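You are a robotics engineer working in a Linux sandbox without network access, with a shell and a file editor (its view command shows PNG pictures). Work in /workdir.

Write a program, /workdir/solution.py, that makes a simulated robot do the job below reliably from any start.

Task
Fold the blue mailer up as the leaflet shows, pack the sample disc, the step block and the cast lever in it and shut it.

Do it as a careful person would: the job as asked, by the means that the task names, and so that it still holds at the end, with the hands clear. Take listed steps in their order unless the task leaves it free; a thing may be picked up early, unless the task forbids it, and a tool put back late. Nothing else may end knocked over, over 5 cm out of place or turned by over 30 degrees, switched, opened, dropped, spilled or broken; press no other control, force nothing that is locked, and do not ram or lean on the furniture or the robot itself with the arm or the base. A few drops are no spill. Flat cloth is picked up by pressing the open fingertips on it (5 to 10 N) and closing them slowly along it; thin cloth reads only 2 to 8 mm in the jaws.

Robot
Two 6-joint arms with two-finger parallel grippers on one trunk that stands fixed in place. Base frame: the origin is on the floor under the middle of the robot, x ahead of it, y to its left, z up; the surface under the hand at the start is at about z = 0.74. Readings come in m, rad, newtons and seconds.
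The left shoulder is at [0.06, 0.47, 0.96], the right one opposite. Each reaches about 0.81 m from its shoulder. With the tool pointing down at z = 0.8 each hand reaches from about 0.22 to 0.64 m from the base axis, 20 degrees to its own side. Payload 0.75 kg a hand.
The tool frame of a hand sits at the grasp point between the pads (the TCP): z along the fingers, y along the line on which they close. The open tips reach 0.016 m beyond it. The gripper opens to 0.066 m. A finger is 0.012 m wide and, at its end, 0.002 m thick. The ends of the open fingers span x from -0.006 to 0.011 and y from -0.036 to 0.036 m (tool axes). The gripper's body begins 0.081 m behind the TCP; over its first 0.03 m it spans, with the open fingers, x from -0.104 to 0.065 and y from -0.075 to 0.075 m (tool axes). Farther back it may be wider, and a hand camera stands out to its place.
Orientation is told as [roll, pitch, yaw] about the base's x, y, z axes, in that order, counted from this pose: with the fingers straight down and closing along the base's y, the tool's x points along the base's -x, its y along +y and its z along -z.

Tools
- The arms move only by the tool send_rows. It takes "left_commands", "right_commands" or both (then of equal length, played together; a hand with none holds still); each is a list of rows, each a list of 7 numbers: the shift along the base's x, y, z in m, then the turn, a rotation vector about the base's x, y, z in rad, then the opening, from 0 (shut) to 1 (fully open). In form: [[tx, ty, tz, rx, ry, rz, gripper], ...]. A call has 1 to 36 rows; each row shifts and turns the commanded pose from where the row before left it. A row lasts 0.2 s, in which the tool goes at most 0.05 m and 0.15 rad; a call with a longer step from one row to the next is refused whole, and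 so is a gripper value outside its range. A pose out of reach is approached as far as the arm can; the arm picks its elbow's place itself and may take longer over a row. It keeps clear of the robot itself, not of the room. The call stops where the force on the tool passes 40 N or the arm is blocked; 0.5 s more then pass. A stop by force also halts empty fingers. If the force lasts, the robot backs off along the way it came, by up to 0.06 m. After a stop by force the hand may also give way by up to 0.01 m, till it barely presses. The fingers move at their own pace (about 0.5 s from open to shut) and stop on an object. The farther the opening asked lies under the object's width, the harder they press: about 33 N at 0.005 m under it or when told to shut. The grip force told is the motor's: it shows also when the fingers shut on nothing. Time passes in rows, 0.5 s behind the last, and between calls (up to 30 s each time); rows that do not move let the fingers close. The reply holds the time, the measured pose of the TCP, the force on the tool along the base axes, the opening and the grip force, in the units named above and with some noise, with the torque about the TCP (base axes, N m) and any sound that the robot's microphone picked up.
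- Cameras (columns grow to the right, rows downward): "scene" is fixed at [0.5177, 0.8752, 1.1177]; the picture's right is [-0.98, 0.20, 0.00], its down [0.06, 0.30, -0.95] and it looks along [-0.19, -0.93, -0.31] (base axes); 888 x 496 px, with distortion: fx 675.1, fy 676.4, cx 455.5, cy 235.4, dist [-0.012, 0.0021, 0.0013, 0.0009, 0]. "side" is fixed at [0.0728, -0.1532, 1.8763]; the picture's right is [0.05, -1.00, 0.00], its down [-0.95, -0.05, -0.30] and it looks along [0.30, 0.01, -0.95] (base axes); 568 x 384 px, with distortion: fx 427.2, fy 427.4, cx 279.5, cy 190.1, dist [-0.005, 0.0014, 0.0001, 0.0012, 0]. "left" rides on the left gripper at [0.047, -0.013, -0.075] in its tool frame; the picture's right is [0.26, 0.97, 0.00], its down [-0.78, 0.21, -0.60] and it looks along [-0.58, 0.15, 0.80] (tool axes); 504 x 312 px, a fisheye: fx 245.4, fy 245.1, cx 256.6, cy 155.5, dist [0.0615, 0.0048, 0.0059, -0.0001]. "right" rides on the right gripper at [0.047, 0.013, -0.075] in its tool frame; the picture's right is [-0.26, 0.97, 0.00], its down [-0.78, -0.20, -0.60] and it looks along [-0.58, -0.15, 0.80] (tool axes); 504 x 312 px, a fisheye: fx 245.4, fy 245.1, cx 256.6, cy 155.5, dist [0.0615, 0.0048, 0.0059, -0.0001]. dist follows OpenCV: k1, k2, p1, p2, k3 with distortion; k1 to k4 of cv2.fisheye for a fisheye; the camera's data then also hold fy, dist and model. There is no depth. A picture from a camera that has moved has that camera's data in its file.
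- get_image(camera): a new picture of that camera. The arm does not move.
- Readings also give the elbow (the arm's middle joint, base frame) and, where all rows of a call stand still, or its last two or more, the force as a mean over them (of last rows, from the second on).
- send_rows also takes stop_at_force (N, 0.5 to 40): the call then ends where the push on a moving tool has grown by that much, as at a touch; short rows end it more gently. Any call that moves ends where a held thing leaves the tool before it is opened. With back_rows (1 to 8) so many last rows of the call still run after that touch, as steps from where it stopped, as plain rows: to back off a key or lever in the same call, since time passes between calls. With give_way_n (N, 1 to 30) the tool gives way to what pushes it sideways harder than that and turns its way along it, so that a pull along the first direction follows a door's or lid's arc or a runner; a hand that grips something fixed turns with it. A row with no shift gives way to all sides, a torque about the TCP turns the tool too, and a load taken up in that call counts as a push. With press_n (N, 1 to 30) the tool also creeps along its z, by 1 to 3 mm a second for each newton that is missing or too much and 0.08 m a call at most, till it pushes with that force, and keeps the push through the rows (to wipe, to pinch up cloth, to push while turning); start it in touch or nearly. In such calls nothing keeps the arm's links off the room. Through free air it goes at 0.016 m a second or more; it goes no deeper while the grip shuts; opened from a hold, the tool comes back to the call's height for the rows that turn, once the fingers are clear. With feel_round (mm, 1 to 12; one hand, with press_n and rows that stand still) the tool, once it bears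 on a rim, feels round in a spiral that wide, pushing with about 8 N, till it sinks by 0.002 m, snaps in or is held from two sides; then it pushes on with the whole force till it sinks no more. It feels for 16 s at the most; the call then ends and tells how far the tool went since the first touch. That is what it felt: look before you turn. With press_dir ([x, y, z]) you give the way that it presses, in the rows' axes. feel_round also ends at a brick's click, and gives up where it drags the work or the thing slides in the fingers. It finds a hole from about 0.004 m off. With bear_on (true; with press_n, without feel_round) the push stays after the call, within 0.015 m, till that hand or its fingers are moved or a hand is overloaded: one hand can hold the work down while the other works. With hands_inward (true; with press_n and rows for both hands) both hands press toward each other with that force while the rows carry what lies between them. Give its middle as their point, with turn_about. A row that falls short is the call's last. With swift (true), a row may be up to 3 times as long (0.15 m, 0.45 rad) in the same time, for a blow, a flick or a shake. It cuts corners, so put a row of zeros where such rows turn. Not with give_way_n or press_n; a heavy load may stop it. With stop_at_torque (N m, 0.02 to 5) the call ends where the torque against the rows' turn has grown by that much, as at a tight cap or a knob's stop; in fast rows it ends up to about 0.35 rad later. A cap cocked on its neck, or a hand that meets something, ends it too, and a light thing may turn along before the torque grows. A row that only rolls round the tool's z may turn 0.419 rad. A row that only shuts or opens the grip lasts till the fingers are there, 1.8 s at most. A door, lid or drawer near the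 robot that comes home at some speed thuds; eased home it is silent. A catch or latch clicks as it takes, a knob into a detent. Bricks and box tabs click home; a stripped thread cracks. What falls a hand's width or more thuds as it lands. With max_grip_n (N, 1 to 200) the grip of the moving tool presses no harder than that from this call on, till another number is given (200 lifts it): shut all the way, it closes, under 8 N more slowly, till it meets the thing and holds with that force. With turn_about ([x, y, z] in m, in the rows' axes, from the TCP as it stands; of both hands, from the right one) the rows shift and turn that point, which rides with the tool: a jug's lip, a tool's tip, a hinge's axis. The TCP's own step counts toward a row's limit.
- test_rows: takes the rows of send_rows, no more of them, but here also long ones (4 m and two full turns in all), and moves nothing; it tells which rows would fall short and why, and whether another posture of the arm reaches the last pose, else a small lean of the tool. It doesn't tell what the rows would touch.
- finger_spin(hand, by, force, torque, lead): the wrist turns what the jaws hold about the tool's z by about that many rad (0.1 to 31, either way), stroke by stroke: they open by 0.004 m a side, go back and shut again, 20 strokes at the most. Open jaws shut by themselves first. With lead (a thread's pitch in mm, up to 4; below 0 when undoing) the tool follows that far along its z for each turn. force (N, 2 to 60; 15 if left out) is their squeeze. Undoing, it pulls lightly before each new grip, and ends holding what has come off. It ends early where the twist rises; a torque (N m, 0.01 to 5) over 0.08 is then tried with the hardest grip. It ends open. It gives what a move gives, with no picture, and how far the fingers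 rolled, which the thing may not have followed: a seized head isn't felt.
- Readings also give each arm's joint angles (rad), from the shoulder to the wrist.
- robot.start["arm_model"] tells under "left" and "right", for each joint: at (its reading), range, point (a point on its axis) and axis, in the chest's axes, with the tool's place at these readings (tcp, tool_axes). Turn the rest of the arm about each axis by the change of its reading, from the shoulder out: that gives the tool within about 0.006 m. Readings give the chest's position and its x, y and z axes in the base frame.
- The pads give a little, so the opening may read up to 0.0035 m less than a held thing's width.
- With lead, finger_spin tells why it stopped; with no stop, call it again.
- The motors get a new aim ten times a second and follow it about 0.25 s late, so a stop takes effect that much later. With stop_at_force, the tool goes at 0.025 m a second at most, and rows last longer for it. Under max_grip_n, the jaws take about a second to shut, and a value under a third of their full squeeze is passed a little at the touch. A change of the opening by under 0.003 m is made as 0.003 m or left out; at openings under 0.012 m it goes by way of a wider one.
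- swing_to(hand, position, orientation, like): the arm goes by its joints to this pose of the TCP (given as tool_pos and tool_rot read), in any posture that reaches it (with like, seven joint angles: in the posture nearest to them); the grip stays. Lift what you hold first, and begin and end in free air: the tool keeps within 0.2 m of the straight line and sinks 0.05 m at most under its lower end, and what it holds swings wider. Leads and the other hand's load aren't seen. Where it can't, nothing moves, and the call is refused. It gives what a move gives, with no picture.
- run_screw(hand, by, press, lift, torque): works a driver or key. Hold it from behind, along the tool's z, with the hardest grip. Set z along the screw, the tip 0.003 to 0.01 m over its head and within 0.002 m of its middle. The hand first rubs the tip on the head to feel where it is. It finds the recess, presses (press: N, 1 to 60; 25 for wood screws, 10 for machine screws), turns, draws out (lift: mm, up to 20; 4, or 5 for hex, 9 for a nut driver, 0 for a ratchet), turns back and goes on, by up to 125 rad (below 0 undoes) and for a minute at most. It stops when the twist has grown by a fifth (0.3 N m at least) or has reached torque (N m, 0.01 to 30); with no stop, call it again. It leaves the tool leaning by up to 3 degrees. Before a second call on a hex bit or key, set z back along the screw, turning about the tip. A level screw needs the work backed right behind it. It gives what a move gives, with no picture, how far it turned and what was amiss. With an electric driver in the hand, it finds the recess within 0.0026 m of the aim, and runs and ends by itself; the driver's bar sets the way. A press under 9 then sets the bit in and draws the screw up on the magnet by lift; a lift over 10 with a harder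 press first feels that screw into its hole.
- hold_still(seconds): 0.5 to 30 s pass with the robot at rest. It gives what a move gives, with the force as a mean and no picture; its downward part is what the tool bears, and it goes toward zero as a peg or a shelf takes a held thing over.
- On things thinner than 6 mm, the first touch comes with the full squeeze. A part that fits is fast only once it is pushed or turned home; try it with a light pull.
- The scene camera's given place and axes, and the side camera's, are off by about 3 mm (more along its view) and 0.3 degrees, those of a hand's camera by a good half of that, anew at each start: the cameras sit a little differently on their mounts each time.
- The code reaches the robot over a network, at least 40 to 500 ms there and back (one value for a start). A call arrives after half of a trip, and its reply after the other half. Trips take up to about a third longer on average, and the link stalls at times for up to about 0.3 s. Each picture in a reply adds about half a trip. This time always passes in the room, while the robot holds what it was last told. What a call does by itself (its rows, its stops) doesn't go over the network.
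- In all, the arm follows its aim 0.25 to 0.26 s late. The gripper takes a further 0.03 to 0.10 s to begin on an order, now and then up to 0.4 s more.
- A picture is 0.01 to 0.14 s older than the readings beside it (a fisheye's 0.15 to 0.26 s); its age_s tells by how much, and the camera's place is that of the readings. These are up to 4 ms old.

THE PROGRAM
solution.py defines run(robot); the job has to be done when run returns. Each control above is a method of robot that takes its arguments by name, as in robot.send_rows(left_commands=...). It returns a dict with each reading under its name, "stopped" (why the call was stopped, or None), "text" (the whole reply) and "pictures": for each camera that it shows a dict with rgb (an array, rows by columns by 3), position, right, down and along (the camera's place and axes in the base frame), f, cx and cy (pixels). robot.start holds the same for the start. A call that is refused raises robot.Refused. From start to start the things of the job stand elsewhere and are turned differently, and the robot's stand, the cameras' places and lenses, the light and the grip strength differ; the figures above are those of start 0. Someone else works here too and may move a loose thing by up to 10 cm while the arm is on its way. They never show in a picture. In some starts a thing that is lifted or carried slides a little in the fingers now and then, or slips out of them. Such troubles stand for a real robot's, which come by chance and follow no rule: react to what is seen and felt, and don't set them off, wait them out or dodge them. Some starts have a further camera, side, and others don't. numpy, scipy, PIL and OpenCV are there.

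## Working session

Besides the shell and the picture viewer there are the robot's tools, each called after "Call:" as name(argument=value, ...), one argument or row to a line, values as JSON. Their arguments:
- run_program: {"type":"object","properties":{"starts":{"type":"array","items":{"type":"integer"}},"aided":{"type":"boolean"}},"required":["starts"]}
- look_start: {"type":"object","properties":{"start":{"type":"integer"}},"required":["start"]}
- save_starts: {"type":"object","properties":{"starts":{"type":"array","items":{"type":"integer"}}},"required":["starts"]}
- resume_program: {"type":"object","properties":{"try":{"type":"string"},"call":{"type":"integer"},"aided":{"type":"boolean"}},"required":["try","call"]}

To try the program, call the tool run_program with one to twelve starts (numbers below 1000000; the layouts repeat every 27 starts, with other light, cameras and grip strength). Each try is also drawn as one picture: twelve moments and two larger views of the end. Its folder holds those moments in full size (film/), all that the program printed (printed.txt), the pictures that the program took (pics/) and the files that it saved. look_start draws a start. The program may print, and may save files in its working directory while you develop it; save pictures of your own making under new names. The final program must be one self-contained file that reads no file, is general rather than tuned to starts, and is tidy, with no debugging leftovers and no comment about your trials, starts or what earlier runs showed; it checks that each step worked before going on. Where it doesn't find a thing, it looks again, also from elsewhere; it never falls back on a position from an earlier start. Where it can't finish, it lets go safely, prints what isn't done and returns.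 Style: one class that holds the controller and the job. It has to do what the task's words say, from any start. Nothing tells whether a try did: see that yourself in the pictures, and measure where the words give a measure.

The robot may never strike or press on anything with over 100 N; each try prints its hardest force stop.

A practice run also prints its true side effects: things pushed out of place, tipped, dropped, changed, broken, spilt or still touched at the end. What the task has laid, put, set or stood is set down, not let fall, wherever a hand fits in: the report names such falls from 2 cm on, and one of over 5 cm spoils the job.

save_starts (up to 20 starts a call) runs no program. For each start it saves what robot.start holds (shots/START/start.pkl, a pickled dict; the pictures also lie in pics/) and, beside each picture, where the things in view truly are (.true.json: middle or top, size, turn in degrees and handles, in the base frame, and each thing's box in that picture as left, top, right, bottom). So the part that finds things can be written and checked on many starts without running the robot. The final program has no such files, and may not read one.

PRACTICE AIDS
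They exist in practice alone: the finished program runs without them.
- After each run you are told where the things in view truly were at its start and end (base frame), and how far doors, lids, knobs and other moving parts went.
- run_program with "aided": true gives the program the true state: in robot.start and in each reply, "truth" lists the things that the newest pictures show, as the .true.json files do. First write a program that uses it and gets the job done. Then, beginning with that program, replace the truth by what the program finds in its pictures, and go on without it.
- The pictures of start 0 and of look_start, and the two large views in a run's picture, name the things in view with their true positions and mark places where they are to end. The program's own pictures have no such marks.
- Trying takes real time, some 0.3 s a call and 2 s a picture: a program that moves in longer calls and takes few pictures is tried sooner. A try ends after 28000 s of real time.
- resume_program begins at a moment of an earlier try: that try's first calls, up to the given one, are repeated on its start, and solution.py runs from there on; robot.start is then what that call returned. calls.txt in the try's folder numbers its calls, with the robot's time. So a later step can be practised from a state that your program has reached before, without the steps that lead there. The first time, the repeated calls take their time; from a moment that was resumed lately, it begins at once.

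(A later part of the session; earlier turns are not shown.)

```bash
cd /workdir; cat src/25_parts.py src/30_ctrl.py
```

```text
# --------------------------------------------------------------------------------- parts

OUTLINES = {"disc": [(25 * cos(a), 25 * sin(a)) for a in range(0, 360, 15)],
            "block": [(-41, -15), (41, -15), (41, 15), (-41, 15)],
            "lever": [(-36, -11), (-31, -17.5), (31, -13), (36, -8), (36, 8), (31, 13), (-31, 17.5), (-36, 11)]}


def part_votes(cam, pixels):
    """At the pixels: 1 for a grey part or its yellow label, -1 for table or card, 0 for the dark robot."""
    seen, lit = sample(cam.warmth, pixels, 9), cam.light > 0.45 * np.percentile(cam.light, 90)
    bright = seen[sample(lit.astype(np.float32), pixels, 0) > 0.9]
    table = max(np.arange(0.045, 0.16, 0.004),
                key=lambda level: (abs(bright - level) < 0.012).sum() + 0.2 * (abs(seen - level + 0.29) < 0.02).sum())
    warmth, square = cam.warmth - table, np.ones((3, 3))
    grey = (-0.16 < warmth) & (warmth < -0.045)
    dark = cv2.dilate((grey & ~lit).astype(np.uint8), square)
    label = cv2.dilate((warmth > 0.08).astype(np.uint8), square, iterations=2)
    return sample(np.where(dark, 0, np.where(grey | label, 1, -1)).astype(np.float32), pixels, 0)


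def search_parts(cams, names, wanted, step=2):
    """Fit the parts to a top view of the table where wanted(points) holds: name -> (score, x, y, heading of its length)."""
    total, weight, size = 0, 1e-6, 56 // step
    for cam in cams:
        points, pixels = table_map(cam, TABLE + 9, step)
        votes = part_votes(cam, pixels)
        trust = ((cam.p[2] - TABLE) * 100 / ((points - cam.p) ** 2).sum(-1)) ** 2
        total, weight = total + votes * trust, weight + abs(votes) * trust
    view = cv2.copyMakeBorder((total / weight).astype(np.float32), *[size] * 4, cv2.BORDER_CONSTANT, value=0)
    scores, axes, allowed = {}, {}, wanted(points)
    for name in names:
        headings, maps = np.arange(0, {"disc": 1, "block": 180, "lever": 360}[name], 5), []
        for axis in headings:
            corners = (np.array(OUTLINES[name]) @ turn(UP * axis)[:2, :2].T)[:, ::-1] / step + size
            inside = cv2.fillConvexPoly(np.zeros((2 * size + 1,) * 2, np.float32), np.round(corners * 16).astype(np.int32), 1, shift=4)
            ring = inside - cv2.dilate(inside, cv2.getStructuringElement(cv2.MORPH_ELLIPSE, (24 // step + 1,) * 2))
            a, b = (cv2.matchTemplate(view, shape / abs(shape).sum(), cv2.TM_CCORR) for shape in (inside, ring))
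            maps.append(np.maximum(a, 0) * np.maximum(b, 0) * allowed)
        scores[name], axes[name] = np.sqrt(np.max(maps, 0)), headings[np.argmax(maps, 0)]

    def assign(order):
        found, free = {}, np.ones(points.shape[:2])
        for name in order:
            at = np.unravel_index((scores[name] * free).argmax(), free.shape)
            found[name] = (float(scores[name][at]), *points[at][:2], float(axes[name][at]))
            free *= np.linalg.norm(points - points[at], axis=-1) > 28
        return found

    DBG[:] = [view[size:-size, size:-size]]  #D
    return max(map(assign, permutations(names)), key=lambda found: sum(place[0] ** 2 for place in found.values()))

class Trouble(Exception):
    """A step did not go as planned."""


class Job:
    """The controller and the job."""

    def __init__(self, robot):
        self.robot = robot
        self.reading = {k: v for k, v in robot.start.items() if k != "pictures"}
        self.offsets = {hand: np.zeros(6) for hand in HANDS}
        self.mounts = {name: np.zeros(6) for name in CAMERAS}
        self.sent, self.goal, self.lead = {}, {}, {hand: np.zeros(6) for hand in HANDS}
        for hand in HANDS:
            self.restart(hand, self.reading[hand + "_width"] * 1000)
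        self.box, self.views, self.bent, self.locked = None, [], set(), []
        self.parts, self.packed = {}, []
        self.heard, self.laden = "", False

    # ---------------------------------------------------------------------------- readings

    def call(self, name, **arguments):
        reply = getattr(self.robot, name)(**arguments)
        self.reading.update({k: v for k, v in reply.items() if k != "pictures"})
        self.heard += "".join(line for line in reply["text"].splitlines() if line.startswith("heard"))
        return reply

    def read(self, hand):
        R = Rotation.from_euler("xyz", self.reading[hand + "_tool_rot"]).as_matrix() @ TOOL_DOWN
        return np.array(self.reading[hand + "_tool_pos"]) * 1000 + R @ TIP, R

    def width(self, hand):
        return self.reading[hand + "_width"] * 1000

    def force(self, hand):
        return np.array(self.reading[hand + "_contact_force"])

    def pose(self, hand):
        return pose_of(hand, *true_frame(hand, *self.read(hand), self.offsets[hand]), self.width(hand))

    def restart(self, hand, opening):
        """Take the measured pose for the commanded one."""
        self.sent[hand] = self.read(hand)
        self.goal[hand] = hand_pose(*self.pose(hand)[:6], opening)
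        self.lead[hand] = np.zeros(6)

    def room(self, hand, x, y, z, toward=0.0, tilt=0.0, spin=0.0, opening=0.0, force=(0, 0, 0)):
        """A hand pose given in the box frame; the fingers lean by tilt and point to the heading toward."""
        yaw = self.box["yaw"]
        place = turn(UP * yaw) @ [x, y, z] + [self.box["x"], self.box["y"], TABLE]
        return unwound(hand, hand_pose(*place, tilt * cos(toward + yaw), tilt * sin(toward + yaw), spin + yaw,
                                       opening, turn(UP * yaw) @ force))

    def local(self, point):
        return turn(UP * -self.box["yaw"]) @ (np.asarray(point)[:3] - [self.box["x"], self.box["y"], TABLE])

    # ------------------------------------------------------------------------------ motion

    def move(self, paths, speed=200.0, rest=0, **options):
        """Take each hand in paths through its poses."""
        tracks = {hand: [self.goal[hand]] for hand in paths}
        for k in range(max(map(len, paths.values()))):
            steps = {hand: poses[min(k, len(poses) - 1)] - tracks[hand][-1] for hand, poses in paths.items()}
            n = int(np.ceil(max(max(np.linalg.norm(step[:3]) / (speed * 0.2), np.linalg.norm(step[7:]) / 6, abs(step[6]) / 23, 0.5,
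                                    (np.linalg.norm(step[3:5]) + abs(step[5])) / 6.5) for step in steps.values())))
            for hand, step in steps.items():
                tracks[hand] += [tracks[hand][-1] + step * (i + 1) / n for i in range(n)]
        tracks = {hand: track[1:] + track[-1:] * rest for hand, track in tracks.items()}
        while any(tracks.values()):
            commands = {hand + "_commands": [self.row(hand, pose) for pose in track[:36]] for hand, track in tracks.items()}
            reply = self.call("send_rows", **commands, **options)
            stop, done = reply["stopped"], 36
            if stop and "left the tool" in stop and not self.laden:
                # Card that shifts between the jaws ends a call, too: go on from that row.
                done, count = int(re.search(r"row (\d+)", reply["text"])[1]), max(map(len, tracks.values()))
                tracks = {hand: tracks.get(hand, [self.goal[hand]] * count) for hand in HANDS}
                tracks = {hand: track + track[-1:] * (done >= count) for hand, track in tracks.items()}
                self.sent = {hand: self.read(hand) for hand in HANDS}
            elif stop:
                for hand in HANDS:
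                    self.restart(hand, self.goal[hand][6])
                raise Trouble(stop)
            for hand in tracks:
                if f"{hand} hand out of reach" in reply["text"]:
                    self.sent[hand] = self.read(hand)
            tracks = {hand: track[done:] for hand, track in tracks.items()}

    def aim(self, hand, pose):
        return read_frame(hand, pose[:3], attitude(pose), self.offsets[hand])

    def command(self, hand, pose):
        """What to command next for pose: each soft joint is led by its dead band and by its load."""
        (p0, R0), (p1, R1) = self.aim(hand, self.goal[hand]), self.aim(hand, pose)
        J = np.array([[*np.radians(np.cross(axis, p1 - point)), *axis] for axis, point in joint_axes(hand, p1, R1)]).T
        travel = np.linalg.lstsq(J, np.r_[p1 - p0, turn_of(R1 @ R0.T)], rcond=None)[0]
        self.lead[hand] = np.clip(self.lead[hand] + 4 * travel, -DEAD_BAND, DEAD_BAND)
        return true_frame(hand, p1, R1, self.lead[hand] + np.degrees(pose[7:] @ J[:3]) / STIFFNESS)

    def rebase(self, hand, force):
        """Go on from where the hand has got to, taking it to push there with this force."""
        self.goal[hand] = changed(self.pose(hand), 0, self.goal[hand][6], force)
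        self.sent[hand] = self.command(hand, self.goal[hand])

    def row(self, hand, pose):
        (p0, R0), (p1, R1) = self.sent[hand], self.command(hand, pose)
        shift, swing = p1 - R1 @ TIP - p0 + R0 @ TIP, turn_of(R1 @ R0.T)
        shift *= min(1.0, 49.5 / (np.linalg.norm(shift) + 1e-9))
        swing *= min(1.0, 8.5 / (np.linalg.norm(swing) + 1e-9))
        R1 = turn(swing) @ R0
        self.sent[hand], self.goal[hand] = (p0 - R0 @ TIP + shift + R1 @ TIP, R1), np.array(pose, float)
        return [*map(float, shift / 1000), *map(float, np.radians(swing)), float(np.clip(pose[6] / JAWS, 0, 1))]

    def go(self, hand, *poses, **options):
        return self.move({hand: poses}, **options)

    def by(self, hand, shift, opening=None, force=(0, 0, 0)):
        """The hand's commanded pose, shifted."""
        return changed(self.goal[hand], shift, opening, force)

    def settle(self, *hands, within=2.0, tries=3):
        """Correct the commands until the soft joints have brought the free hands where they were told."""
        for _ in range(tries):
            paths = {}
            for hand in hands:
                (p, R), (p0, R0) = self.read(hand), self.aim(hand, self.goal[hand])
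                if np.linalg.norm(p - p0) > within or np.linalg.norm(turn_of(R @ R0.T)) > within:
                    paths[hand] = [self.goal[hand]]
                    self.goal[hand] = self.pose(hand)
                    self.sent[hand] = (self.sent[hand][0] + 0.7 * (p - p0),
                                       turn(0.7 * turn_of(R @ R0.T)) @ self.sent[hand][1])
            if not paths:
                return
            self.move(paths)

    def land(self, *hands, limit=24.0, step=3.0):
        """Lower the hands until they bear on something, and take that place for their goal."""
        free = list(hands)
        for _ in range(int(limit / step)):
            before = {hand: self.pose(hand)[2] for hand in free}
            self.move({hand: [self.by(hand, UP * -step)] for hand in free})
            free = [hand for hand in free if before[hand] - self.pose(hand)[2] > 0.35 * step or self.force(hand)[2] < 4]
            if not free:
                break
        for hand in hands:
            self.rebase(hand, UP * -np.clip(self.force(hand)[2], 4, 12))
        return not free

    # ------------------------------------------------------------------------------ vision

    def picture(self, name):
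        """A new picture, with the camera's place as read."""
        cam = make_camera(self.call("get_image", camera=name)["pictures"][name])
        cam.name = name
        if name in HANDS:
            cam.hand = self.read(name)
        return cam

    def placed(self, cam):
        """The camera where the calibration puts it, and how it answers to changes of the calibration."""
        cam = SimpleNamespace(**vars(cam), lever=np.zeros((6, 12 + 6 * len(self.mounts))))
        column, mount = 12 + 6 * list(self.mounts).index(cam.name), self.mounts[cam.name]
        axes = np.eye(3)
        if cam.name in HANDS:
            (p0, R0), (p1, axes) = cam.hand, true_frame(cam.name, *cam.hand, self.offsets[cam.name])
            cam.p, cam.R = p1 + axes @ R0.T @ (cam.p - p0), axes @ R0.T @ cam.R
            for i, (axis, point) in enumerate(joint_axes(cam.name, p1, axes)):
                cam.lever[:, 6 * HANDS.index(cam.name) + i] = [*np.radians(np.cross(axis, cam.p - point)), *axis]
        cam.lever[:, column:column + 6] = np.kron(np.eye(2), axes)
        cam.pivot = cam.p
        cam.slack = np.repeat([1.0, 0.25] if cam.name in HANDS else [0.3, 0.03], 3)
        return shifted(cam, cam.lever[:, column:column + 6] @ mount)

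    def calibrate(self, pictures, reaches):
        """Fit the blank's place, the joints' errors and the cameras' mounts to pictures of the flat blank."""
        spread = np.concatenate([[1.0, 1.0, 1.2, 2.5, 2.0, 2.0] * 2] +
                                [np.repeat([2.0, 0.25] if name in HANDS else [4.0, 0.35], 3) for name in self.mounts])
        fit = fit_mailer(self.box, {"x": 20, "y": 20, "yaw": 3}, [self.placed(cam) for cam in pictures], spread, reaches)
        self.box = fit.box
        for i, name in enumerate(self.mounts):
            self.mounts[name] = self.mounts[name] + fit.shared[12 + 6 * i:18 + 6 * i]
        for i, hand in enumerate(HANDS):
            aim = self.aim(hand, self.goal[hand])
            self.offsets[hand] = self.offsets[hand] + fit.shared[6 * i:6 * i + 6]
            self.goal[hand][:6] = pose_of(hand, *true_frame(hand, *aim, self.offsets[hand]), 0)[:6]
        return fit

    def look(self, expected=(), astray=6.0, doubt=12.0):
        """Measure the mailer's place and its creases; expected gives the angles that are thought to have changed."""
        self.box.update(expected)
        self.bent.update(expected)
        cams = [self.placed(self.picture(name)) for name in CAMERAS]
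        self.views = [cam for cam in cams if np.linalg.norm(self.local(cam.p) - UP * 30) > 220]
        fixed = [f"{hand} {part}" for hand in self.locked for part in ("outer", "top", "inner", "front ear", "back ear")]
        fixed += ["front", "back"] * bool(self.locked)
        fits = []
        for spread in (astray, 25.0, 12.0):
            guess = max(fits, key=lambda fit: fit.good).box if len(fits) > 1 else self.box
            loose = {"x": spread, "y": spread, "yaw": spread / 2.5, **dict.fromkeys(expected, doubt)}
            free = {**{name: 3.0 if name in self.bent and name not in fixed else 0.3 for name in NAMES[1:]}, **loose}
            fits.append(fit_mailer(scan_mailer(guess, free if fits else loose, self.views), free, self.views, reaches=(12, 8, 5, 3)))
            if fits[-1].share > 0.7:
                break
        fit = max(fits, key=lambda fit: fit.good)
        self.fit = fit; self.fits = len(fits)  #D
        if fit.share < 0.45:
            raise Trouble("the mailer does not look as expected")
        self.box = fit_mailer(fit.box, {key: spread / 4 for key, spread in free.items()}, cams, reaches=(4, 3)).box

    def look_at_blank(self):
        """Find the flat blank, wherever it lies."""
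        cams = [self.placed(self.picture(name)) for name in CAMERAS]
        fit = fit_mailer(search_blank(cams), {"x": 10, "y": 10, "yaw": 3}, cams, reaches=(12, 8, 5, 3))
        self.fit = fit; self.fits = 1  #D
        if fit.share < 0.6:
            raise Trouble("the flat blank was not found")
        self.box = fit.box
```

```bash
cd /workdir; cat src/40_steps.py src/55_pack.py
```

```text
    # --------------------------------------------------------------------------- setting up

    def home(self, hand):
        """Out of the way, with the hand's camera on the middle of the table."""
        return hand_pose(330, 340 * SIDE[hand], 950, 0, -18 * SIDE[hand], -100 * SIDE[hand], JAWS)

    def go_home(self, *hands):
        self.move({hand: [self.home(hand)] for hand in hands})
        for hand in hands:
            self.restart(hand, JAWS)
            self.go(hand, self.home(hand))

    def let_go(self):
        """Open the jaws a little, back the hands out along their fingers and take them home."""
        self.laden = False
        for hand in HANDS:
            self.restart(hand, min(JAWS, self.width(hand) + 12))
        self.move({hand: [self.goal[hand]] for hand in HANDS}, rest=2, max_grip_n=200)
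        self.move({hand: [self.by(hand, attitude(self.goal[hand])[:, 2] * -40)] for hand in HANDS}, speed=100)
        self.release(*HANDS)

    def survey(self):
        """Find the blank, and calibrate the arms and cameras on it."""
        for errors in (*self.offsets.values(), *self.mounts.values()):
            errors[:] = 0
        for hand in HANDS:
            self.restart(hand, JAWS)
        self.go_home(*HANDS)
        pictures = [self.picture(name) for name in CAMERAS]
        self.box = search_blank(pictures)
        self.calibrate(pictures[-1:], (12, 8, 5, 3))
        middle = self.room("left", 60, 0, 0)
        x, y = np.clip(middle[0], 330, 390), np.clip(middle[1], -60, 60)
        for hand, s in SIDE.items():
            for dx, dy, z, tilt, spin in ((20, 110, 110, 0, -150), (0, 190, 70, 35, -140), (0, 90, 110, 0, -90),
                                          (0, 170, 70, 30, -90), (-30, 80, 100, 0, 0), (0, 190, 70, 50, 0)):
                self.go(hand, hand_pose(x + dx, y + s * dy, TABLE + z, 0, -s * tilt, s * spin, JAWS), rest=1)
                pictures.append(self.picture(hand))
            self.go_home(hand)
        self.calibrate(pictures, (30, 24, 16, 12, 8, 5))
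        fit = self.calibrate(pictures, (8, 5, 3, 3))
        print('survey', fit.good, round(fit.share, 2), boxtext(self.box), self.offsets); self.angles()  #D
        if fit.share < 0.75:
            raise Trouble("the pictures of the blank do not agree")

    def drag(self, x, y, yaw):
        """Slide the flat blank to a new place under the fingertips of both hands."""
        start = np.array([self.box[key] for key in PLACE])
        step = np.array([x, y, yaw]) - start

        def place(hand, share):
            bearing = 70 * SIDE[hand] + (share - 0.5) * step[2]
            return start[:2] + share * step[:2] + 120 * np.array([cos(bearing), sin(bearing)])

        def at(hand, share, height, press=0.0):
            friction = 0.55 * press * unit(place(hand, share + 0.01) - place(hand, share)) * (share > 0)
            return hand_pose(*place(hand, share), TABLE + height, -6, -18 * SIDE[hand], -15 * SIDE[hand], 0, (*friction, -press))

        self.move({hand: [at(hand, 0, 70), at(hand, 0, 12)] for hand in HANDS})
        self.settle(*HANDS)
        self.move({hand: [at(hand, 0, 1), at(hand, 0, 1, 8)] for hand in HANDS}, speed=60)
        self.move({hand: [at(hand, share, 1, 8) for share in (0, 0, 0, *np.linspace(0, 1.04, 9))] for hand in HANDS},
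                  speed=60, press_n=8, press_dir=[0, 0, -1])
        self.show('left'); self.show('right')  #D
        self.release(*HANDS)
        self.look_at_blank()

    def place_blank(self):
        """Turn the blank's lid to the left, where both hands reach its front and back walls."""
        x, y, yaw = STATIONS["walls"]
        self.look_at_blank()
        for _ in range(9):
            self.box["yaw"] = wrap(self.box["yaw"], yaw - 60)
            rest = yaw - self.box["yaw"]
            if abs(rest) < 5 and np.hypot(x - self.box["x"], y - self.box["y"]) < 14:
                return
            most = 62 if self.box["x"] > 305 and abs(self.box["y"] - 50) < 120 else 28
            if abs(rest) > 36:
                self.drag(330, 80, self.box["yaw"] + np.clip(rest - 24 * np.sign(rest), -most, most))
            else:
                self.drag(x, y, yaw)
        raise Trouble("the blank could not be slid into place")

    # ---------------------------------------------------------------------------- packing

    def find_parts(self):
        """Look over the table for the parts that are not packed, from more and more places until all are seen."""
        names, cams = [name for name in SLOTS if name not in self.packed], []

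        def on_table(points):
            outside = np.linalg.norm(points[..., :2] - [self.box["x"], self.box["y"]], axis=-1) > 70 * bool(self.locked)
            return outside & (points[..., 0] > 180) & (np.abs(points[..., 1]) < 570)

        for views in (((0, -10), (0, -50)), ((-20, 10), (-15, -90)), ((10, 25), (10, -30))):
            for lean, spin in views:
                self.move({hand: [hand_pose(300, 330 * s, 1000, lean, 0, spin * s, JAWS)] for hand, s in SIDE.items()}, rest=1)
                cams += [self.placed(self.picture(hand)) for hand in HANDS]
            found = search_parts(cams + [self.placed(self.picture("scene"))], names, on_table)
            print('found', partstext(self, found))  #D
            missing = [name for name in names if found[name][0] < 0.6]
            if not missing:
                self.parts.update({name: found[name][1:] for name in names})
                return
        raise Trouble(f"the {missing[0]} is not to be seen on the table")

    def spy(self, hand, name):
        """Measure a part's place from close by; where it is gone, search the table and tell so."""
        others = [place[:2] for other, place in self.parts.items() if other != name]

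        def near(points):
            distances = [np.linalg.norm(points[..., :2] - place, axis=-1) for place in [self.parts[name][:2]] + others]
            return (distances[0] < 110) & (np.min(distances[1:], 0) > 25)

        score, *place = search_parts([self.placed(self.picture(hand))], [name], near)[name]
        print('spy', partstext(self, {name: (score, *place)}))  #D
        if score > 0.65:
            self.parts[name] = tuple(place)
        else:
            self.find_parts()
        return score > 0.65

    def over_part(self, hand, place, height, opening, aslant=0.0):
        """The jaws across a part at place (x, y, heading of its length)."""
        x, y, axis = place
        lean = turn(UP * axis)[:2, :2] @ [-8.0, aslant]
        return unwound(hand, hand_pose(x, y, TABLE + height, *lean, axis, opening))

    def grasp_place(self, hand, name, x, y, axis):
        """The place with the heading that keeps the gripper's bulky side over the middle of the table."""
        arm = heading([x - 60, y - 470 * SIDE[hand]])
        return x, y, min(axis + np.arange(0, 360, 15 if name == "disc" else 180),
                         key=lambda a: abs(x + 106 * cos(a) - 400) + 20 * max(0, abs(wrap(a - arm)) - 155))

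    def draw_near(self, hand, name):
        """Slide a part that lies too far off to be gripped nearer, under the fingertips."""
        x, y, _ = self.parts[name]
        s, arm = SIDE[hand], heading([x - 60, y - 470 * SIDE[hand]])
        at = lambda x, y, height, opening=0.0, force=0.0: hand_pose(
            x, y, TABLE + height, 38 * cos(arm), 38 * sin(arm), arm, opening, UP * -force)
        self.go(hand, at(x - 55 * cos(arm), y - 55 * sin(arm), 90, JAWS), rest=1)
        if not self.spy(hand, name):
            return
        x, y, _ = self.parts[name]
        self.go(hand, at(x, y, 50), at(x, y, 25))
        self.settle(hand)
        self.land(hand)
        way = unit([460 - x, 370 * s - y])
        goal = (x, y) + way * (np.hypot(x - 60, y - 470 * s) - 530)
        height = self.goal[hand][2] - TABLE
        self.go(hand, at(x, y, height, 0, 7), at(*goal, height, 0, 7), speed=70)
        self.show(hand, 'drawn')  #D
        self.go(hand, at(*goal, 60), at(*goal, 90, JAWS))
        self.restart(hand, JAWS)
        self.parts[name] = (*goal, self.parts[name][2])

    def pick(self, name):
        """Grip a part and lift it off the table; gives the hand that holds it."""
        for _ in range(8):
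            x, y, _ = seen = self.parts[name]
            hand = "left" if y > -40 else "right"
            place = self.grasp_place(hand, name, *seen)
            view = changed(self.over_part(hand, place, 90, JAWS), turn(UP * place[2]) @ [-15, 0, 0])
            if arm_span(hand, view) > 595:
                self.draw_near(hand, name)
                continue
            self.go(hand, view, rest=1)
            if not self.spy(hand, name) or np.hypot(*np.subtract(self.parts[name], seen)[:2]) > 20:
                continue
            place = (*self.parts[name][:2], place[2] if name == "disc" else wrap(self.parts[name][2], place[2], 180))
            opening = JAWS if name == "disc" else 56.0
            self.go(hand, self.over_part(hand, place, 60, opening), self.over_part(hand, place, 28, opening))
            self.settle(hand)
            self.go(hand, self.over_part(hand, place, 3, opening), speed=80)
            self.go(hand, self.by(hand, 0, 0), rest=3)
            self.show(hand, name)  #D
            if abs(self.width(hand) - WIDTHS[name]) < 6:
                self.laden = True
                self.go(hand, self.by(hand, UP * 24), speed=100)
                return hand
            self.go(hand, *[self.by(hand, 0, JAWS)] * 3, self.by(hand, UP * 87, JAWS))
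        raise Trouble(f"the {name} could not be gripped")

    def set_down(self, hand):
        self.settle(hand)
        self.land(hand)
        self.show(hand, 'set')  #D
        self.laden = False
        self.go(hand, self.by(hand, 0, self.width(hand) + 9), rest=2)
        self.go(hand, self.by(hand, UP * 100))

    def park(self, name):
        """Put a part at the side of the table, clear of the folding."""
        hand = self.pick(name)
        others = [place[:2] for other, place in self.parts.items() if other != name]
        x = max((430, 330, 530), key=lambda x: min(110, *(np.hypot(x - a, 440 * SIDE[hand] - b) for a, b in others)))
        place = (x, 440 * SIDE[hand], 0.0)
        self.go(hand, self.over_part(hand, place, 27, 0), self.over_part(hand, place, 14, 0), speed=150)
        self.set_down(hand)
        self.parts[name] = place

    def over_slot(self, hand, name, height, opening=0.0, aside=0.0):
        """The jaws over a part's place in the box, or beside the box."""
        x, y = SLOTS[name]
        place = (*self.room(hand, x - 20 * aside, y + aside * (210 * SIDE[hand] - y), 0)[:2], self.box["yaw"] + 180)
        return self.over_part(hand, place, height, opening, -4 * np.sign(y))

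    def stow(self, name):
        hand = self.pick(name)
        self.go(hand, self.over_slot(hand, name, 27, 0, 1), speed=150)
        self.settle(hand)
        self.go(hand, self.over_slot(hand, name, 96, 0, 0.85), self.over_slot(hand, name, 96), self.over_slot(hand, name, 20), speed=150)
        self.set_down(hand)
        return hand

    def in_box(self, hand, name):
        """How well a picture from above shows the part in the box, from 0 to 1."""
        def inside(points):
            places = (points[..., :2] - [self.box["x"], self.box["y"]]) @ turn(UP * self.box["yaw"])[:2, :2]
            return (np.abs(places) < [52, 82]).all(-1)

        self.go(hand, self.over_slot(hand, name, 108, JAWS), rest=2)
        found = search_parts([self.placed(self.picture(hand))], self.packed + [name], inside)
        print('in box', partstext(self, found))  #D
        self.go(hand, self.over_slot(hand, name, 108, JAWS, 1))
        self.go_home(*HANDS)
        return found[name][0]

    def clear_table(self):
        self.find_parts()
        for name in sorted(SLOTS, key=lambda name: -abs(self.parts[name][1])):
            x, y, _ = self.parts[name]
            if abs(y) < 425 or x > 545:
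                self.park(name)
                self.go_home(*HANDS)

    def pack(self, name):
        """Put a part in the box, and see that it lies there."""
        try:
            hand = self.stow(name)
        except Trouble as trouble:
            print(f"packing the {name}: {trouble}")
            self.let_go()
            self.look()
            hand = "left" if SLOTS[name][1] >= 0 else "right"
            self.go(hand, self.over_slot(hand, name, 108, JAWS, 1))
        score = self.in_box(hand, name)
        if score < 0.55:
            try:
                self.find_parts()
                return
            except Trouble:
                if score < 0.3:
                    raise
        self.packed.append(name)
        self.parts[name] = (self.box["x"], self.box["y"], 0.0)
        self.look()
        trueparts(self)  #D

    def pack_parts(self):
        self.bring("lid", 20)
        for name in SLOTS:
            self.until(lambda: name in self.packed, f"the {name} is not in the box", self.pack, name)
```

```bash
cd /workdir; cat src/50_fold.py
```

```text
    # --------------------------------------------------------------------------- folding

    def until(self, done, complaint, action, *arguments):
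        """Repeat an action until it has worked."""
        for _ in range(3):
            if done():
                return
            action(*arguments)
        if not done():
            raise Trouble(complaint)

    def spot(self, panel, u, v, angles=(), depth=0.0):
        """Box frame place of the blank's point (u, v), and its panel's axes, with some creases at other angles."""
        Rs, ts = panel_frames({**self.box, **dict(angles), "x": 0, "y": 0, "yaw": 0})
        R, t = Rs[NAMES.index(panel)], ts[NAMES.index(panel)]
        return R @ [u, v, depth] + t - UP * TABLE, R

    def lower_finger(self, pose):
        """The pose shifted so that the lower of the open fingertips is where their middle was."""
        across = attitude(pose)[:, 1]
        return changed(pose, across * np.sign(across[2]) * (pose[6] / 2 + 1), force=pose[7:])

    def hold(self, hand, x, y, toward, tilt, spin, force=11.0, above=100.0):
        """Press the base on the table with the shut fingertips."""
        pose = self.room(hand, x, y, 12, toward, tilt, spin)
        self.go(hand, changed(pose, UP * above), pose)
        self.settle(hand)
        self.bear_down(hand, force)

    def bear_down(self, hand, force):
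        self.land(hand)
        self.go(hand, self.by(hand, 0, force=UP * -force))

    def lean(self, hand, toward, tilt, spin, force):
        """Lean the hand that holds the base about its fingertips."""
        self.go(hand, self.room(hand, *self.local(self.goal[hand]), toward, tilt, spin, 0, UP * -force))
        self.bear_down(hand, force)

    def push(self, hand, poses, **options):
        """Take a hand through poses while the other, which holds the base, braces against it."""
        held = self.goal[OTHER[hand]]
        braces = [changed(held, force=(*-0.6 * pose[7:9], held[9])) for pose in poses]
        return self.move({hand: poses, OTHER[hand]: braces}, **options)

    def pry(self, hand, panel, u, v, spin, bends, thrust):
        """Crease up panels that lie on the table, by the grip of one fingertip on the edge at (u, v)."""
        out = np.cross(UP, PANELS[panel].axis)
        first = next(iter(bends))
        crease = self.spot(first, *np.where(out[:2], PANELS[first].point[:2], (u, v)))[0]

        def at(share, beyond=0.0, force=0.0):
            point = self.spot(panel, *(u, v) + out[:2] * beyond, {name: share * a for name, a in bends.items()})[0]
            along = unit(crease - point)
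            lift = min(1.0, 0.3 + 3 * share) * 300 / np.linalg.norm(crease - point)
            force = force * along + (force > 0) * lift * np.cross(along, PANELS[panel].axis)
            return self.lower_finger(self.room(hand, *point, heading(-out), 35 - 8 * share, spin, JAWS, force))

        self.go(hand, changed(at(0, 6), UP * 70), changed(at(0, 6), UP * 5))
        self.settle(hand)
        self.land(hand)
        self.show(hand, 'table')  #D
        inward = turn(UP * self.box["yaw"]) @ -out
        way = unit(np.cross(UP, self.goal[hand][:3] - [60, 470 * SIDE[hand], 0]))
        way *= np.sign(way @ inward)
        self.go(hand, self.by(hand, 0, force=UP * -7), self.by(hand, way * 8 / (way @ inward), force=way * 7 - UP * 7), speed=25)
        self.show(hand, 'slid')  #D
        self.rebase(hand, way * 7 - UP * 7)
        slip = self.goal[hand][:3] - at(0)[:3]
        print('   slip', turn(UP * -self.box["yaw"]) @ slip, at(.5,0,thrust)[7:])  #D
        poses = [self.by(hand, 0, force=inward * thrust - UP * 5)]
        poses += [changed(pose, slip, force=pose[7:]) for pose in (at(share, -1, thrust) for share in np.linspace(0, 1, 12) ** 1.3)]
        self.push(hand, poses, speed=100)
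        self.show(hand, 'lift'); self.angles(); self.show(OTHER[hand])  #D
        self.push(hand, [changed(at(0.9, 25), slip), changed(at(0.3, 35), slip)])

    def release(self, *hands):
        """Lift the hands straight out of the mailer and take them home."""
        self.move({hand: [self.by(hand, UP * 8), self.by(hand, UP * max(20, TABLE + 130 - self.goal[hand][2]))] for hand in hands})
        self.go_home(*hands)

    def on_grip(self, hand, angle=90.0, up=0.0, opening=0.0, press=0.0, roll=0.0):
        """The jaws astride the wall that self.grip names; roll lifts the mailer's left side."""
        wall, along, lean, spin = self.grip
        if wall == "front":
            point = self.spot("front", -108, along, {"front": angle})[0]
        else:
            point = np.array([along, 95.0 * SIDE[wall], 40.0])
        lean = np.add(lean, [90 - angle, roll])
        return self.room(hand, *turn([roll, 0, 0]) @ point + UP * up, heading(lean), np.linalg.norm(lean), spin,
                         opening, UP * -press)

    def take(self, hand, *grip):
        """Grip a wall from above and set it square."""
        self.grip = grip
        angle = self.box["front"] if grip[0] == "front" else 90.0
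        self.go(hand, self.on_grip(hand, angle, 100, 45), self.on_grip(hand, angle, 42, 45))
        self.settle(hand)
        self.go(hand, self.on_grip(hand, angle, 0, 45))
        self.settle(hand)
        self.go(hand, self.on_grip(hand, angle), rest=2)
        self.go(hand, self.on_grip(hand))
        self.box["front"] = 90.0

    def leave(self, hand):
        self.go(hand, self.on_grip(hand), *[self.on_grip(hand, opening=40)] * 3, self.on_grip(hand, 90, 100, 40))

    def carry(self, hand, *places):
        """Slide the mailer by the gripped wall through places (x, y, yaw)."""
        angle = 76.0 if self.grip[0] == "front" else 90.0
        poses = [self.on_grip(hand, angle, 2)]
        for place in places:
            start = np.array([self.box[key] for key in PLACE])
            for share in np.linspace(0, 1, 2 + int(abs(place[2] - start[2]) / 12))[1:]:
                self.box.update(zip(PLACE, start + share * (place - start)))
                poses.append(self.on_grip(hand, angle, 2))
        self.go(hand, *poses, self.on_grip(hand), speed=100)
        self.settle(hand)

    def off(self, station):
        """How far the mailer's rim is from where it would be at a station."""
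        x, y, yaw = np.subtract(STATIONS[station], [self.box[key] for key in PLACE])
        return np.hypot(x, y) + 2 * abs(yaw)

    def bring(self, station, within):
        """Take the mailer to a station by a wall, unless it is near enough."""
        if self.off(station) < within:
            return
        hand = self.locked[-1] if self.locked else "right"
        self.take(hand, *(hand, -14, (10, 0), 0) if self.locked else ("front", 20, (0, 0), 90))
        detour = [(370, 100, self.box["yaw"]), (370, 100, 20)] * (self.box["yaw"] - STATIONS[station][2] > 60)
        self.carry(hand, *detour, STATIONS[station])
        self.leave(hand)
        self.go_home(hand)
        self.look({} if self.locked else {"front": 85}, 10)

    def on_wall(self, hand, wall, radius, v, angle, tilt=45.0, force=0.0, thrust=0.0):
        """The shut fingertips on the outside of the front or back wall."""
        e = 1 if wall == "back" else -1
        point, R = self.spot(wall, e * (61.5 + radius), v, {wall: angle}, -2.5)
        return self.room(hand, *np.maximum(point, [-np.inf, -np.inf, 4]), 90 + 90 * e, tilt, -90, 0,
                         R @ [-e * thrust, 0, force])

    def set_wall(self, hand, wall, v, angle):
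        """Lay a wall nearly flat on the base and keep it there, so that it springs back to square."""
        at = lambda angle, tilt, force: self.on_wall(hand, wall, 62 if wall == "back" else 57, v, angle, tilt, force, 0.35 * force)
        self.push(hand, [at(a, 45, 3) for a in np.linspace(self.box[wall], 120, 5)] + [at(135, 38, 5), at(148, 35, 8)], speed=70)
        if wall == "back":
            holder = OTHER[hand]
            out = -attitude(self.goal[holder])[:, 2]
            self.go(holder, self.by(holder, out * 8), self.by(holder, out * 90), self.room(holder, -190, 0, 100, 0, 33, 180), speed=100)
            self.show(hand); self.snap('scene', 'side'); self.angles('alone')  #D
        self.go(hand, at(angle, 35, 11), speed=70)
        self.call("hold_still", seconds=18)
        self.show(hand); self.show(OTHER[hand]); self.snap('scene', 'side'); self.angles('max')  #D
        self.go(hand, *[at(a, 45, 0) for a in (145, 130, 110, 90, 70, 50)], speed=90)

    def spatula(self, hand, point, toward, spin, force=(0, 0, 0)):
        """The open jaws leaning far over, with the lower fingertip at point."""
        return self.lower_finger(self.room(hand, *point[:2], max(point[2], 5), toward, 58, spin, JAWS, force))

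    def raise_front_wall(self):
        if self.box["front"] > 78:
            return
        if self.box["front"] < 11:
            self.place_blank()
        self.hold("left", 20, 30, 180, 35, -90, 14)
        self.look({"front": self.box["front"]})
        self.until(lambda: self.box["front"] > 11, "the front wall could not be lifted", self.lift_front_wall)
        at = lambda radius, angle: self.on_wall("right", "front", radius, 30, angle)
        self.go("right", changed(at(105, 5), UP * 60), changed(at(100, 5), UP * 3))
        self.settle("right")
        self.go("right", at(90, 0), at(56, self.box["front"] - 12), speed=100)
        self.set_wall("right", "front", 30, 153)
        self.go("left", self.by("left", 0, force=UP * -10))
        self.release(*HANDS)
        self.look({"front": 95, "left front ear": -38, "right front ear": -38})
        if self.box["front"] < 78:
            raise Trouble("the front wall does not stand")

    def lift_front_wall(self):
        self.pry("right", "front", -130.7, 25, -90, {"front": 54}, 10)
        self.release("right")
        self.look({"front": 12})

    def break_back_wall(self):
        """Tip the mailer by its front wall, get under a wing and swing the lid up once, which breaks the back wall's crease."""
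        def under_wing(angle, out=0.0, force=0.0):
            point, R = self.spot("right wing", 214 + 0.95 * out, -113 - 0.33 * out, {"back": angle, "lid": 0}, -3)
            return self.spatula("left", point, 161, -109, R @ UP * force)

        self.release(*HANDS)
        self.take("right", "front", 40, (0, 0), 90)
        self.go("left", changed(under_wing(0, 50), UP * 60), changed(under_wing(0, 45), UP * 6))
        self.settle("left")
        self.go("right", self.on_grip("right", 88, 42, roll=-8), speed=80)
        self.settle("right")
        self.go("left", under_wing(0))
        self.settle("left")
        self.go("right", self.on_grip("right", 90, 2), speed=60)
        self.settle("right")
        self.leave("right")
        self.hold("right", -15, 0, 0, 10, 180, 12, 60)
        self.look({"front": 85, "back": 2})
        self.push("left", [under_wing(a, 0, 1.5) for a in range(6, 97, 10)], speed=120)
        self.angles('pass 1')  #D
        self.push("left", [under_wing(a) for a in (80, 60, 40, 20)] + [under_wing(10, 70)])
        self.release("left")
        self.look({"front": 90, "back": 32})

    def raise_back_wall(self):
        if self.box["back"] > 85:
            return
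        self.bring("walls", 35)
        if self.box["back"] > 10:
            self.hold("right", -15, 0, 0, 10, 180, 12)
            self.look({"front": 90, "back": 40}, 10, 20)
        self.until(lambda: self.box["back"] > 18, "the back wall could not be lifted", self.break_back_wall)
        self.mark('back broken')  #D
        self.lean("right", 0, 33, 180, 15)
        self.box["front"] = 72.0
        self.look({"left front ear": -30, "right front ear": -30})
        start = self.box["back"] + 0.7 * self.box["lid"] - 12
        at = lambda radius, angle, force=0.0: self.on_wall("left", "back", radius, 0, angle, 48, force)
        self.go("left", at(300, start + 10), at(290, start), at(236, start))
        self.push("left", [at(236, a, 0.5) for a in np.linspace(start, 88, 7)] + [at(140, 90), at(60, 92, 2)], speed=120)
        self.settle("left", within=4, tries=2)
        self.show('left'); self.show('right'); self.snap('scene'); self.angles('upright')  #D
        self.box["back"] = 92.0
        self.set_wall("left", "back", 0, 164)
        self.go("left", self.room("left", 200, 0, 60, 180, 45, -90))
        self.go_home(*HANDS)
        self.box["front"] = 78.0
        self.look({"back": 96, "lid": -16, "left back ear": -40, "right back ear": -40,
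                   "left front ear": -28, "right front ear": -28}, 12)
        if self.box["back"] < 85:
            raise Trouble("the back wall does not stand")

    def fold_ear(self, hand, end):
        """Swing an ear well past square, so that it springs back to about square."""
        s, ear = SIDE[hand], f"{hand} {end} ear"

        def at(angle, force=0.0, shift=(0, 0, 0)):
            if end == "back":
                u, v, tilt = (np.interp(angle, (12, 70), ends) for ends in ((66.5, 85), (145, 136), (49, 55)))
                point, R = self.spot(ear, u, v * s, {ear: angle, "back": 90}, np.interp(angle, (-35, -5), (-10, -5)))
                toward = np.interp(angle, (-35, -5, 12, 45, 150), (-98, -122, -122, -92, -64))
                lean = (toward * s, tilt, (toward - 90) * s)
            else:
                point, R = self.spot(ear, -102, 136 * s, {ear: angle}, np.interp(angle, (0, 70), (-12, -5)))
                lean = (np.interp(angle, (40, 150), (-90, -115)) * s, np.interp(angle, (0, 100), (12, 24)), 90 * s)
            return self.room(hand, *point + shift, *lean, 0, R @ UP * force)

        start = min(self.box[ear], 0) - 8
        behind = np.array([18.0, 0.0, 3.0] if end == "back" else [-16.0, 4.0 * s, 0.0])
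        away = behind + ((8, 45 * s, 15) if end == "back" else (10, 15 * s, 45))
        self.go(hand, changed(at(start, 0, away + [0, 35 * s, 0]), UP * 70), at(start, 0, away), at(start, 0, behind))
        self.settle(hand)
        self.show(hand, ear)  #D
        self.go(hand, *[at(angle, 2) for angle in np.linspace(start + 10, 156 if end == "back" else 148, 12)], speed=100)
        self.call("hold_still", seconds=8)
        self.show(hand, ear); self.show(OTHER[hand]); self.snap('scene'); self.angles('max')  #D
        self.go(hand, *[at(angle) for angle in (120, 90, 65)], at(65, 0, (0, 50 * s, 30)), at(65, 0, (0, 90 * s, 90)))
        self.go_home(hand)
        self.look({ear: 95})
        angle = ear_angle(self.box, ear, self.views)
        print('   ear angle', angle)  #D
        self.box[ear] = angle or scan_mailer({**self.box, ear: 0.0}, {ear: 10.0}, self.views)[ear]

    def break_side(self, hand):
        """Get under the side panels and swing them up once, which breaks the outer wall's crease."""
        s, holder, outer = SIDE[hand], OTHER[hand], f"{hand} outer"

        def under(angle, out=0.0, force=0.0):
            point, R = self.spot(f"{hand} inner", -8, (222 + out) * s, {outer: angle, f"{hand} top": 0, f"{hand} inner": 0}, -3)
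            return self.spatula(hand, point, -90 * s, 180, R @ UP * force)

        self.go(hand, changed(under(0, 55), UP * 70), changed(under(0, 45), UP * 6))
        self.settle(hand)
        self.go(holder, self.on_grip(holder, 90, 20, roll=4.5 * s), speed=60)
        self.settle(holder)
        self.snap('scene'); self.angles('lifted')  #D
        self.go(hand, under(0))
        self.settle(hand)
        self.go(holder, self.on_grip(holder), self.on_grip(holder, press=7), speed=60)
        self.go(hand, *[under(a, 0, 1.5) for a in np.linspace(8, 86, 8)], speed=120, rest=3)
        self.show(hand); self.snap('scene'); self.angles('max')  #D
        self.go(hand, *[under(a) for a in (70, 50, 30)], under(25, 50))
        self.release(hand)
        self.look({outer: 40})

    def roll_side(self, hand):
        """Raise the outer wall, then fold the inner wall over the ears between the jaws until it clicks in."""
        s = SIDE[hand]

        def at(outer, roll, radius):
            angles = {f"{hand} outer": outer, f"{hand} top": min(roll, 90), f"{hand} inner": max(roll - 90, 0)}
            point, R = self.spot(f"{hand} inner", -14, (174.1 + radius) * s, angles, -2.0)
            across = 100.5 - s * point[1]
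            tilt = np.interp(roll, (55, 90, 150), (55, 40, -5))
            opening = min(JAWS, across / cos(tilt)) if roll > 55 else JAWS if outer > 60 else max(point[2] - 25, 0)
            middle = point + min(opening, JAWS) / 2 * np.array([0, s * cos(tilt), -sin(tilt)])
            lean = np.array([10.0, -s * tilt])
            return self.room(hand, *middle, heading(lean), np.linalg.norm(lean), -5 * s * tilt / 55, min(opening, JAWS),
                             R @ UP * 2 * (roll < 60))

        start = np.clip(self.box[f"{hand} outer"] - 16, 12, 40)
        self.go(hand, changed(at(start, 0, 130), UP * 30), at(start, 0, 110), at(start, 0, 50))
        self.settle(hand)
        self.go(hand, *[at(a, 0, r) for a, r in zip(np.linspace(start, 90, 6), np.linspace(50, 42, 6))], speed=100)
        self.go(hand, *[at(90, a, np.interp(a, (90, 160), (42, 66))) for a in range(10, 161, 15)], speed=60)
        self.show(hand); self.snap('side'); self.angles('low')  #D
        self.heard = ""
        self.go(hand, at(90, 180, 61), changed(at(90, 180, 61), 0, 0), speed=20, rest=4)
        self.show(hand); self.snap('scene'); self.angles('shut'); print(tabtext(self, hand)); self.mark('rolled')  #D
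        self.lock_side(hand)

    def lock_side(self, hand):
        """Stroke the rolled wall downward in a light grip, until its tabs click into the base."""
        for squeeze in (16, 11, 22, 16):
            if self.heard.count("click") >= 2:
                break
            self.rebase(hand, (0, 0, 0))
            self.go(hand, self.by(hand, 0, 14), rest=1)
            self.go(hand, self.by(hand, UP * (TABLE + 26 - self.goal[hand][2])), speed=60)
            self.go(hand, self.by(hand, 0, 0), rest=6, max_grip_n=squeeze)
            self.show(hand, squeeze); print('grip', self.reading[hand + '_grip_force'])  #D
            self.rebase(hand, (0, 0, 0))
            self.go(hand, self.by(hand, 0, force=UP * -20), self.by(hand, UP * -6, force=UP * -24), speed=15, rest=5)
            self.show(hand); self.snap('scene'); print(tabtext(self, hand), self.heard)  #D
        self.go(hand, self.by(hand, 0, 30), rest=2, max_grip_n=200)
        if self.heard.count("click") < 2:
            raise Trouble(f"the {hand} side's tabs did not click in")
        self.rebase(hand, (0, 0, 0))
        self.go(hand, self.by(hand, UP * 90))
        self.box.update({f"{hand} outer": 90, f"{hand} top": 82, f"{hand} inner": 98, f"{hand} front ear": 90, f"{hand} back ear": 90})
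        self.box.update(front=90.0, back=90.0)
        self.locked.append(hand)

    def fold_side(self, hand):
        """Fold one side's ears in and roll its wall over them, while the other hand holds the box."""
        holder = OTHER[hand]
        self.bring(hand, 100)
        self.take(holder, *(holder, -14, (10, 0), 0) if self.locked else ("front", -62, (0, 14), 90))
        self.carry(holder, STATIONS[hand])
        self.go(holder, self.on_grip(holder, press=7))
        self.look()
        for end in ("front", "back"):
            self.until(lambda: self.box[f"{hand} {end} ear"] > 65, f"the {hand} {end} ear is not in", self.fold_ear, hand, end)
        self.mark('ears')  #D
        self.until(lambda: self.box[f"{hand} outer"] > 22, f"the {hand} side is not raised", self.break_side, hand)
        self.mark('broken')  #D
        self.roll_side(hand)
        self.go_home(hand)
        self.leave(holder)
        self.go_home(holder)
        self.look()
```

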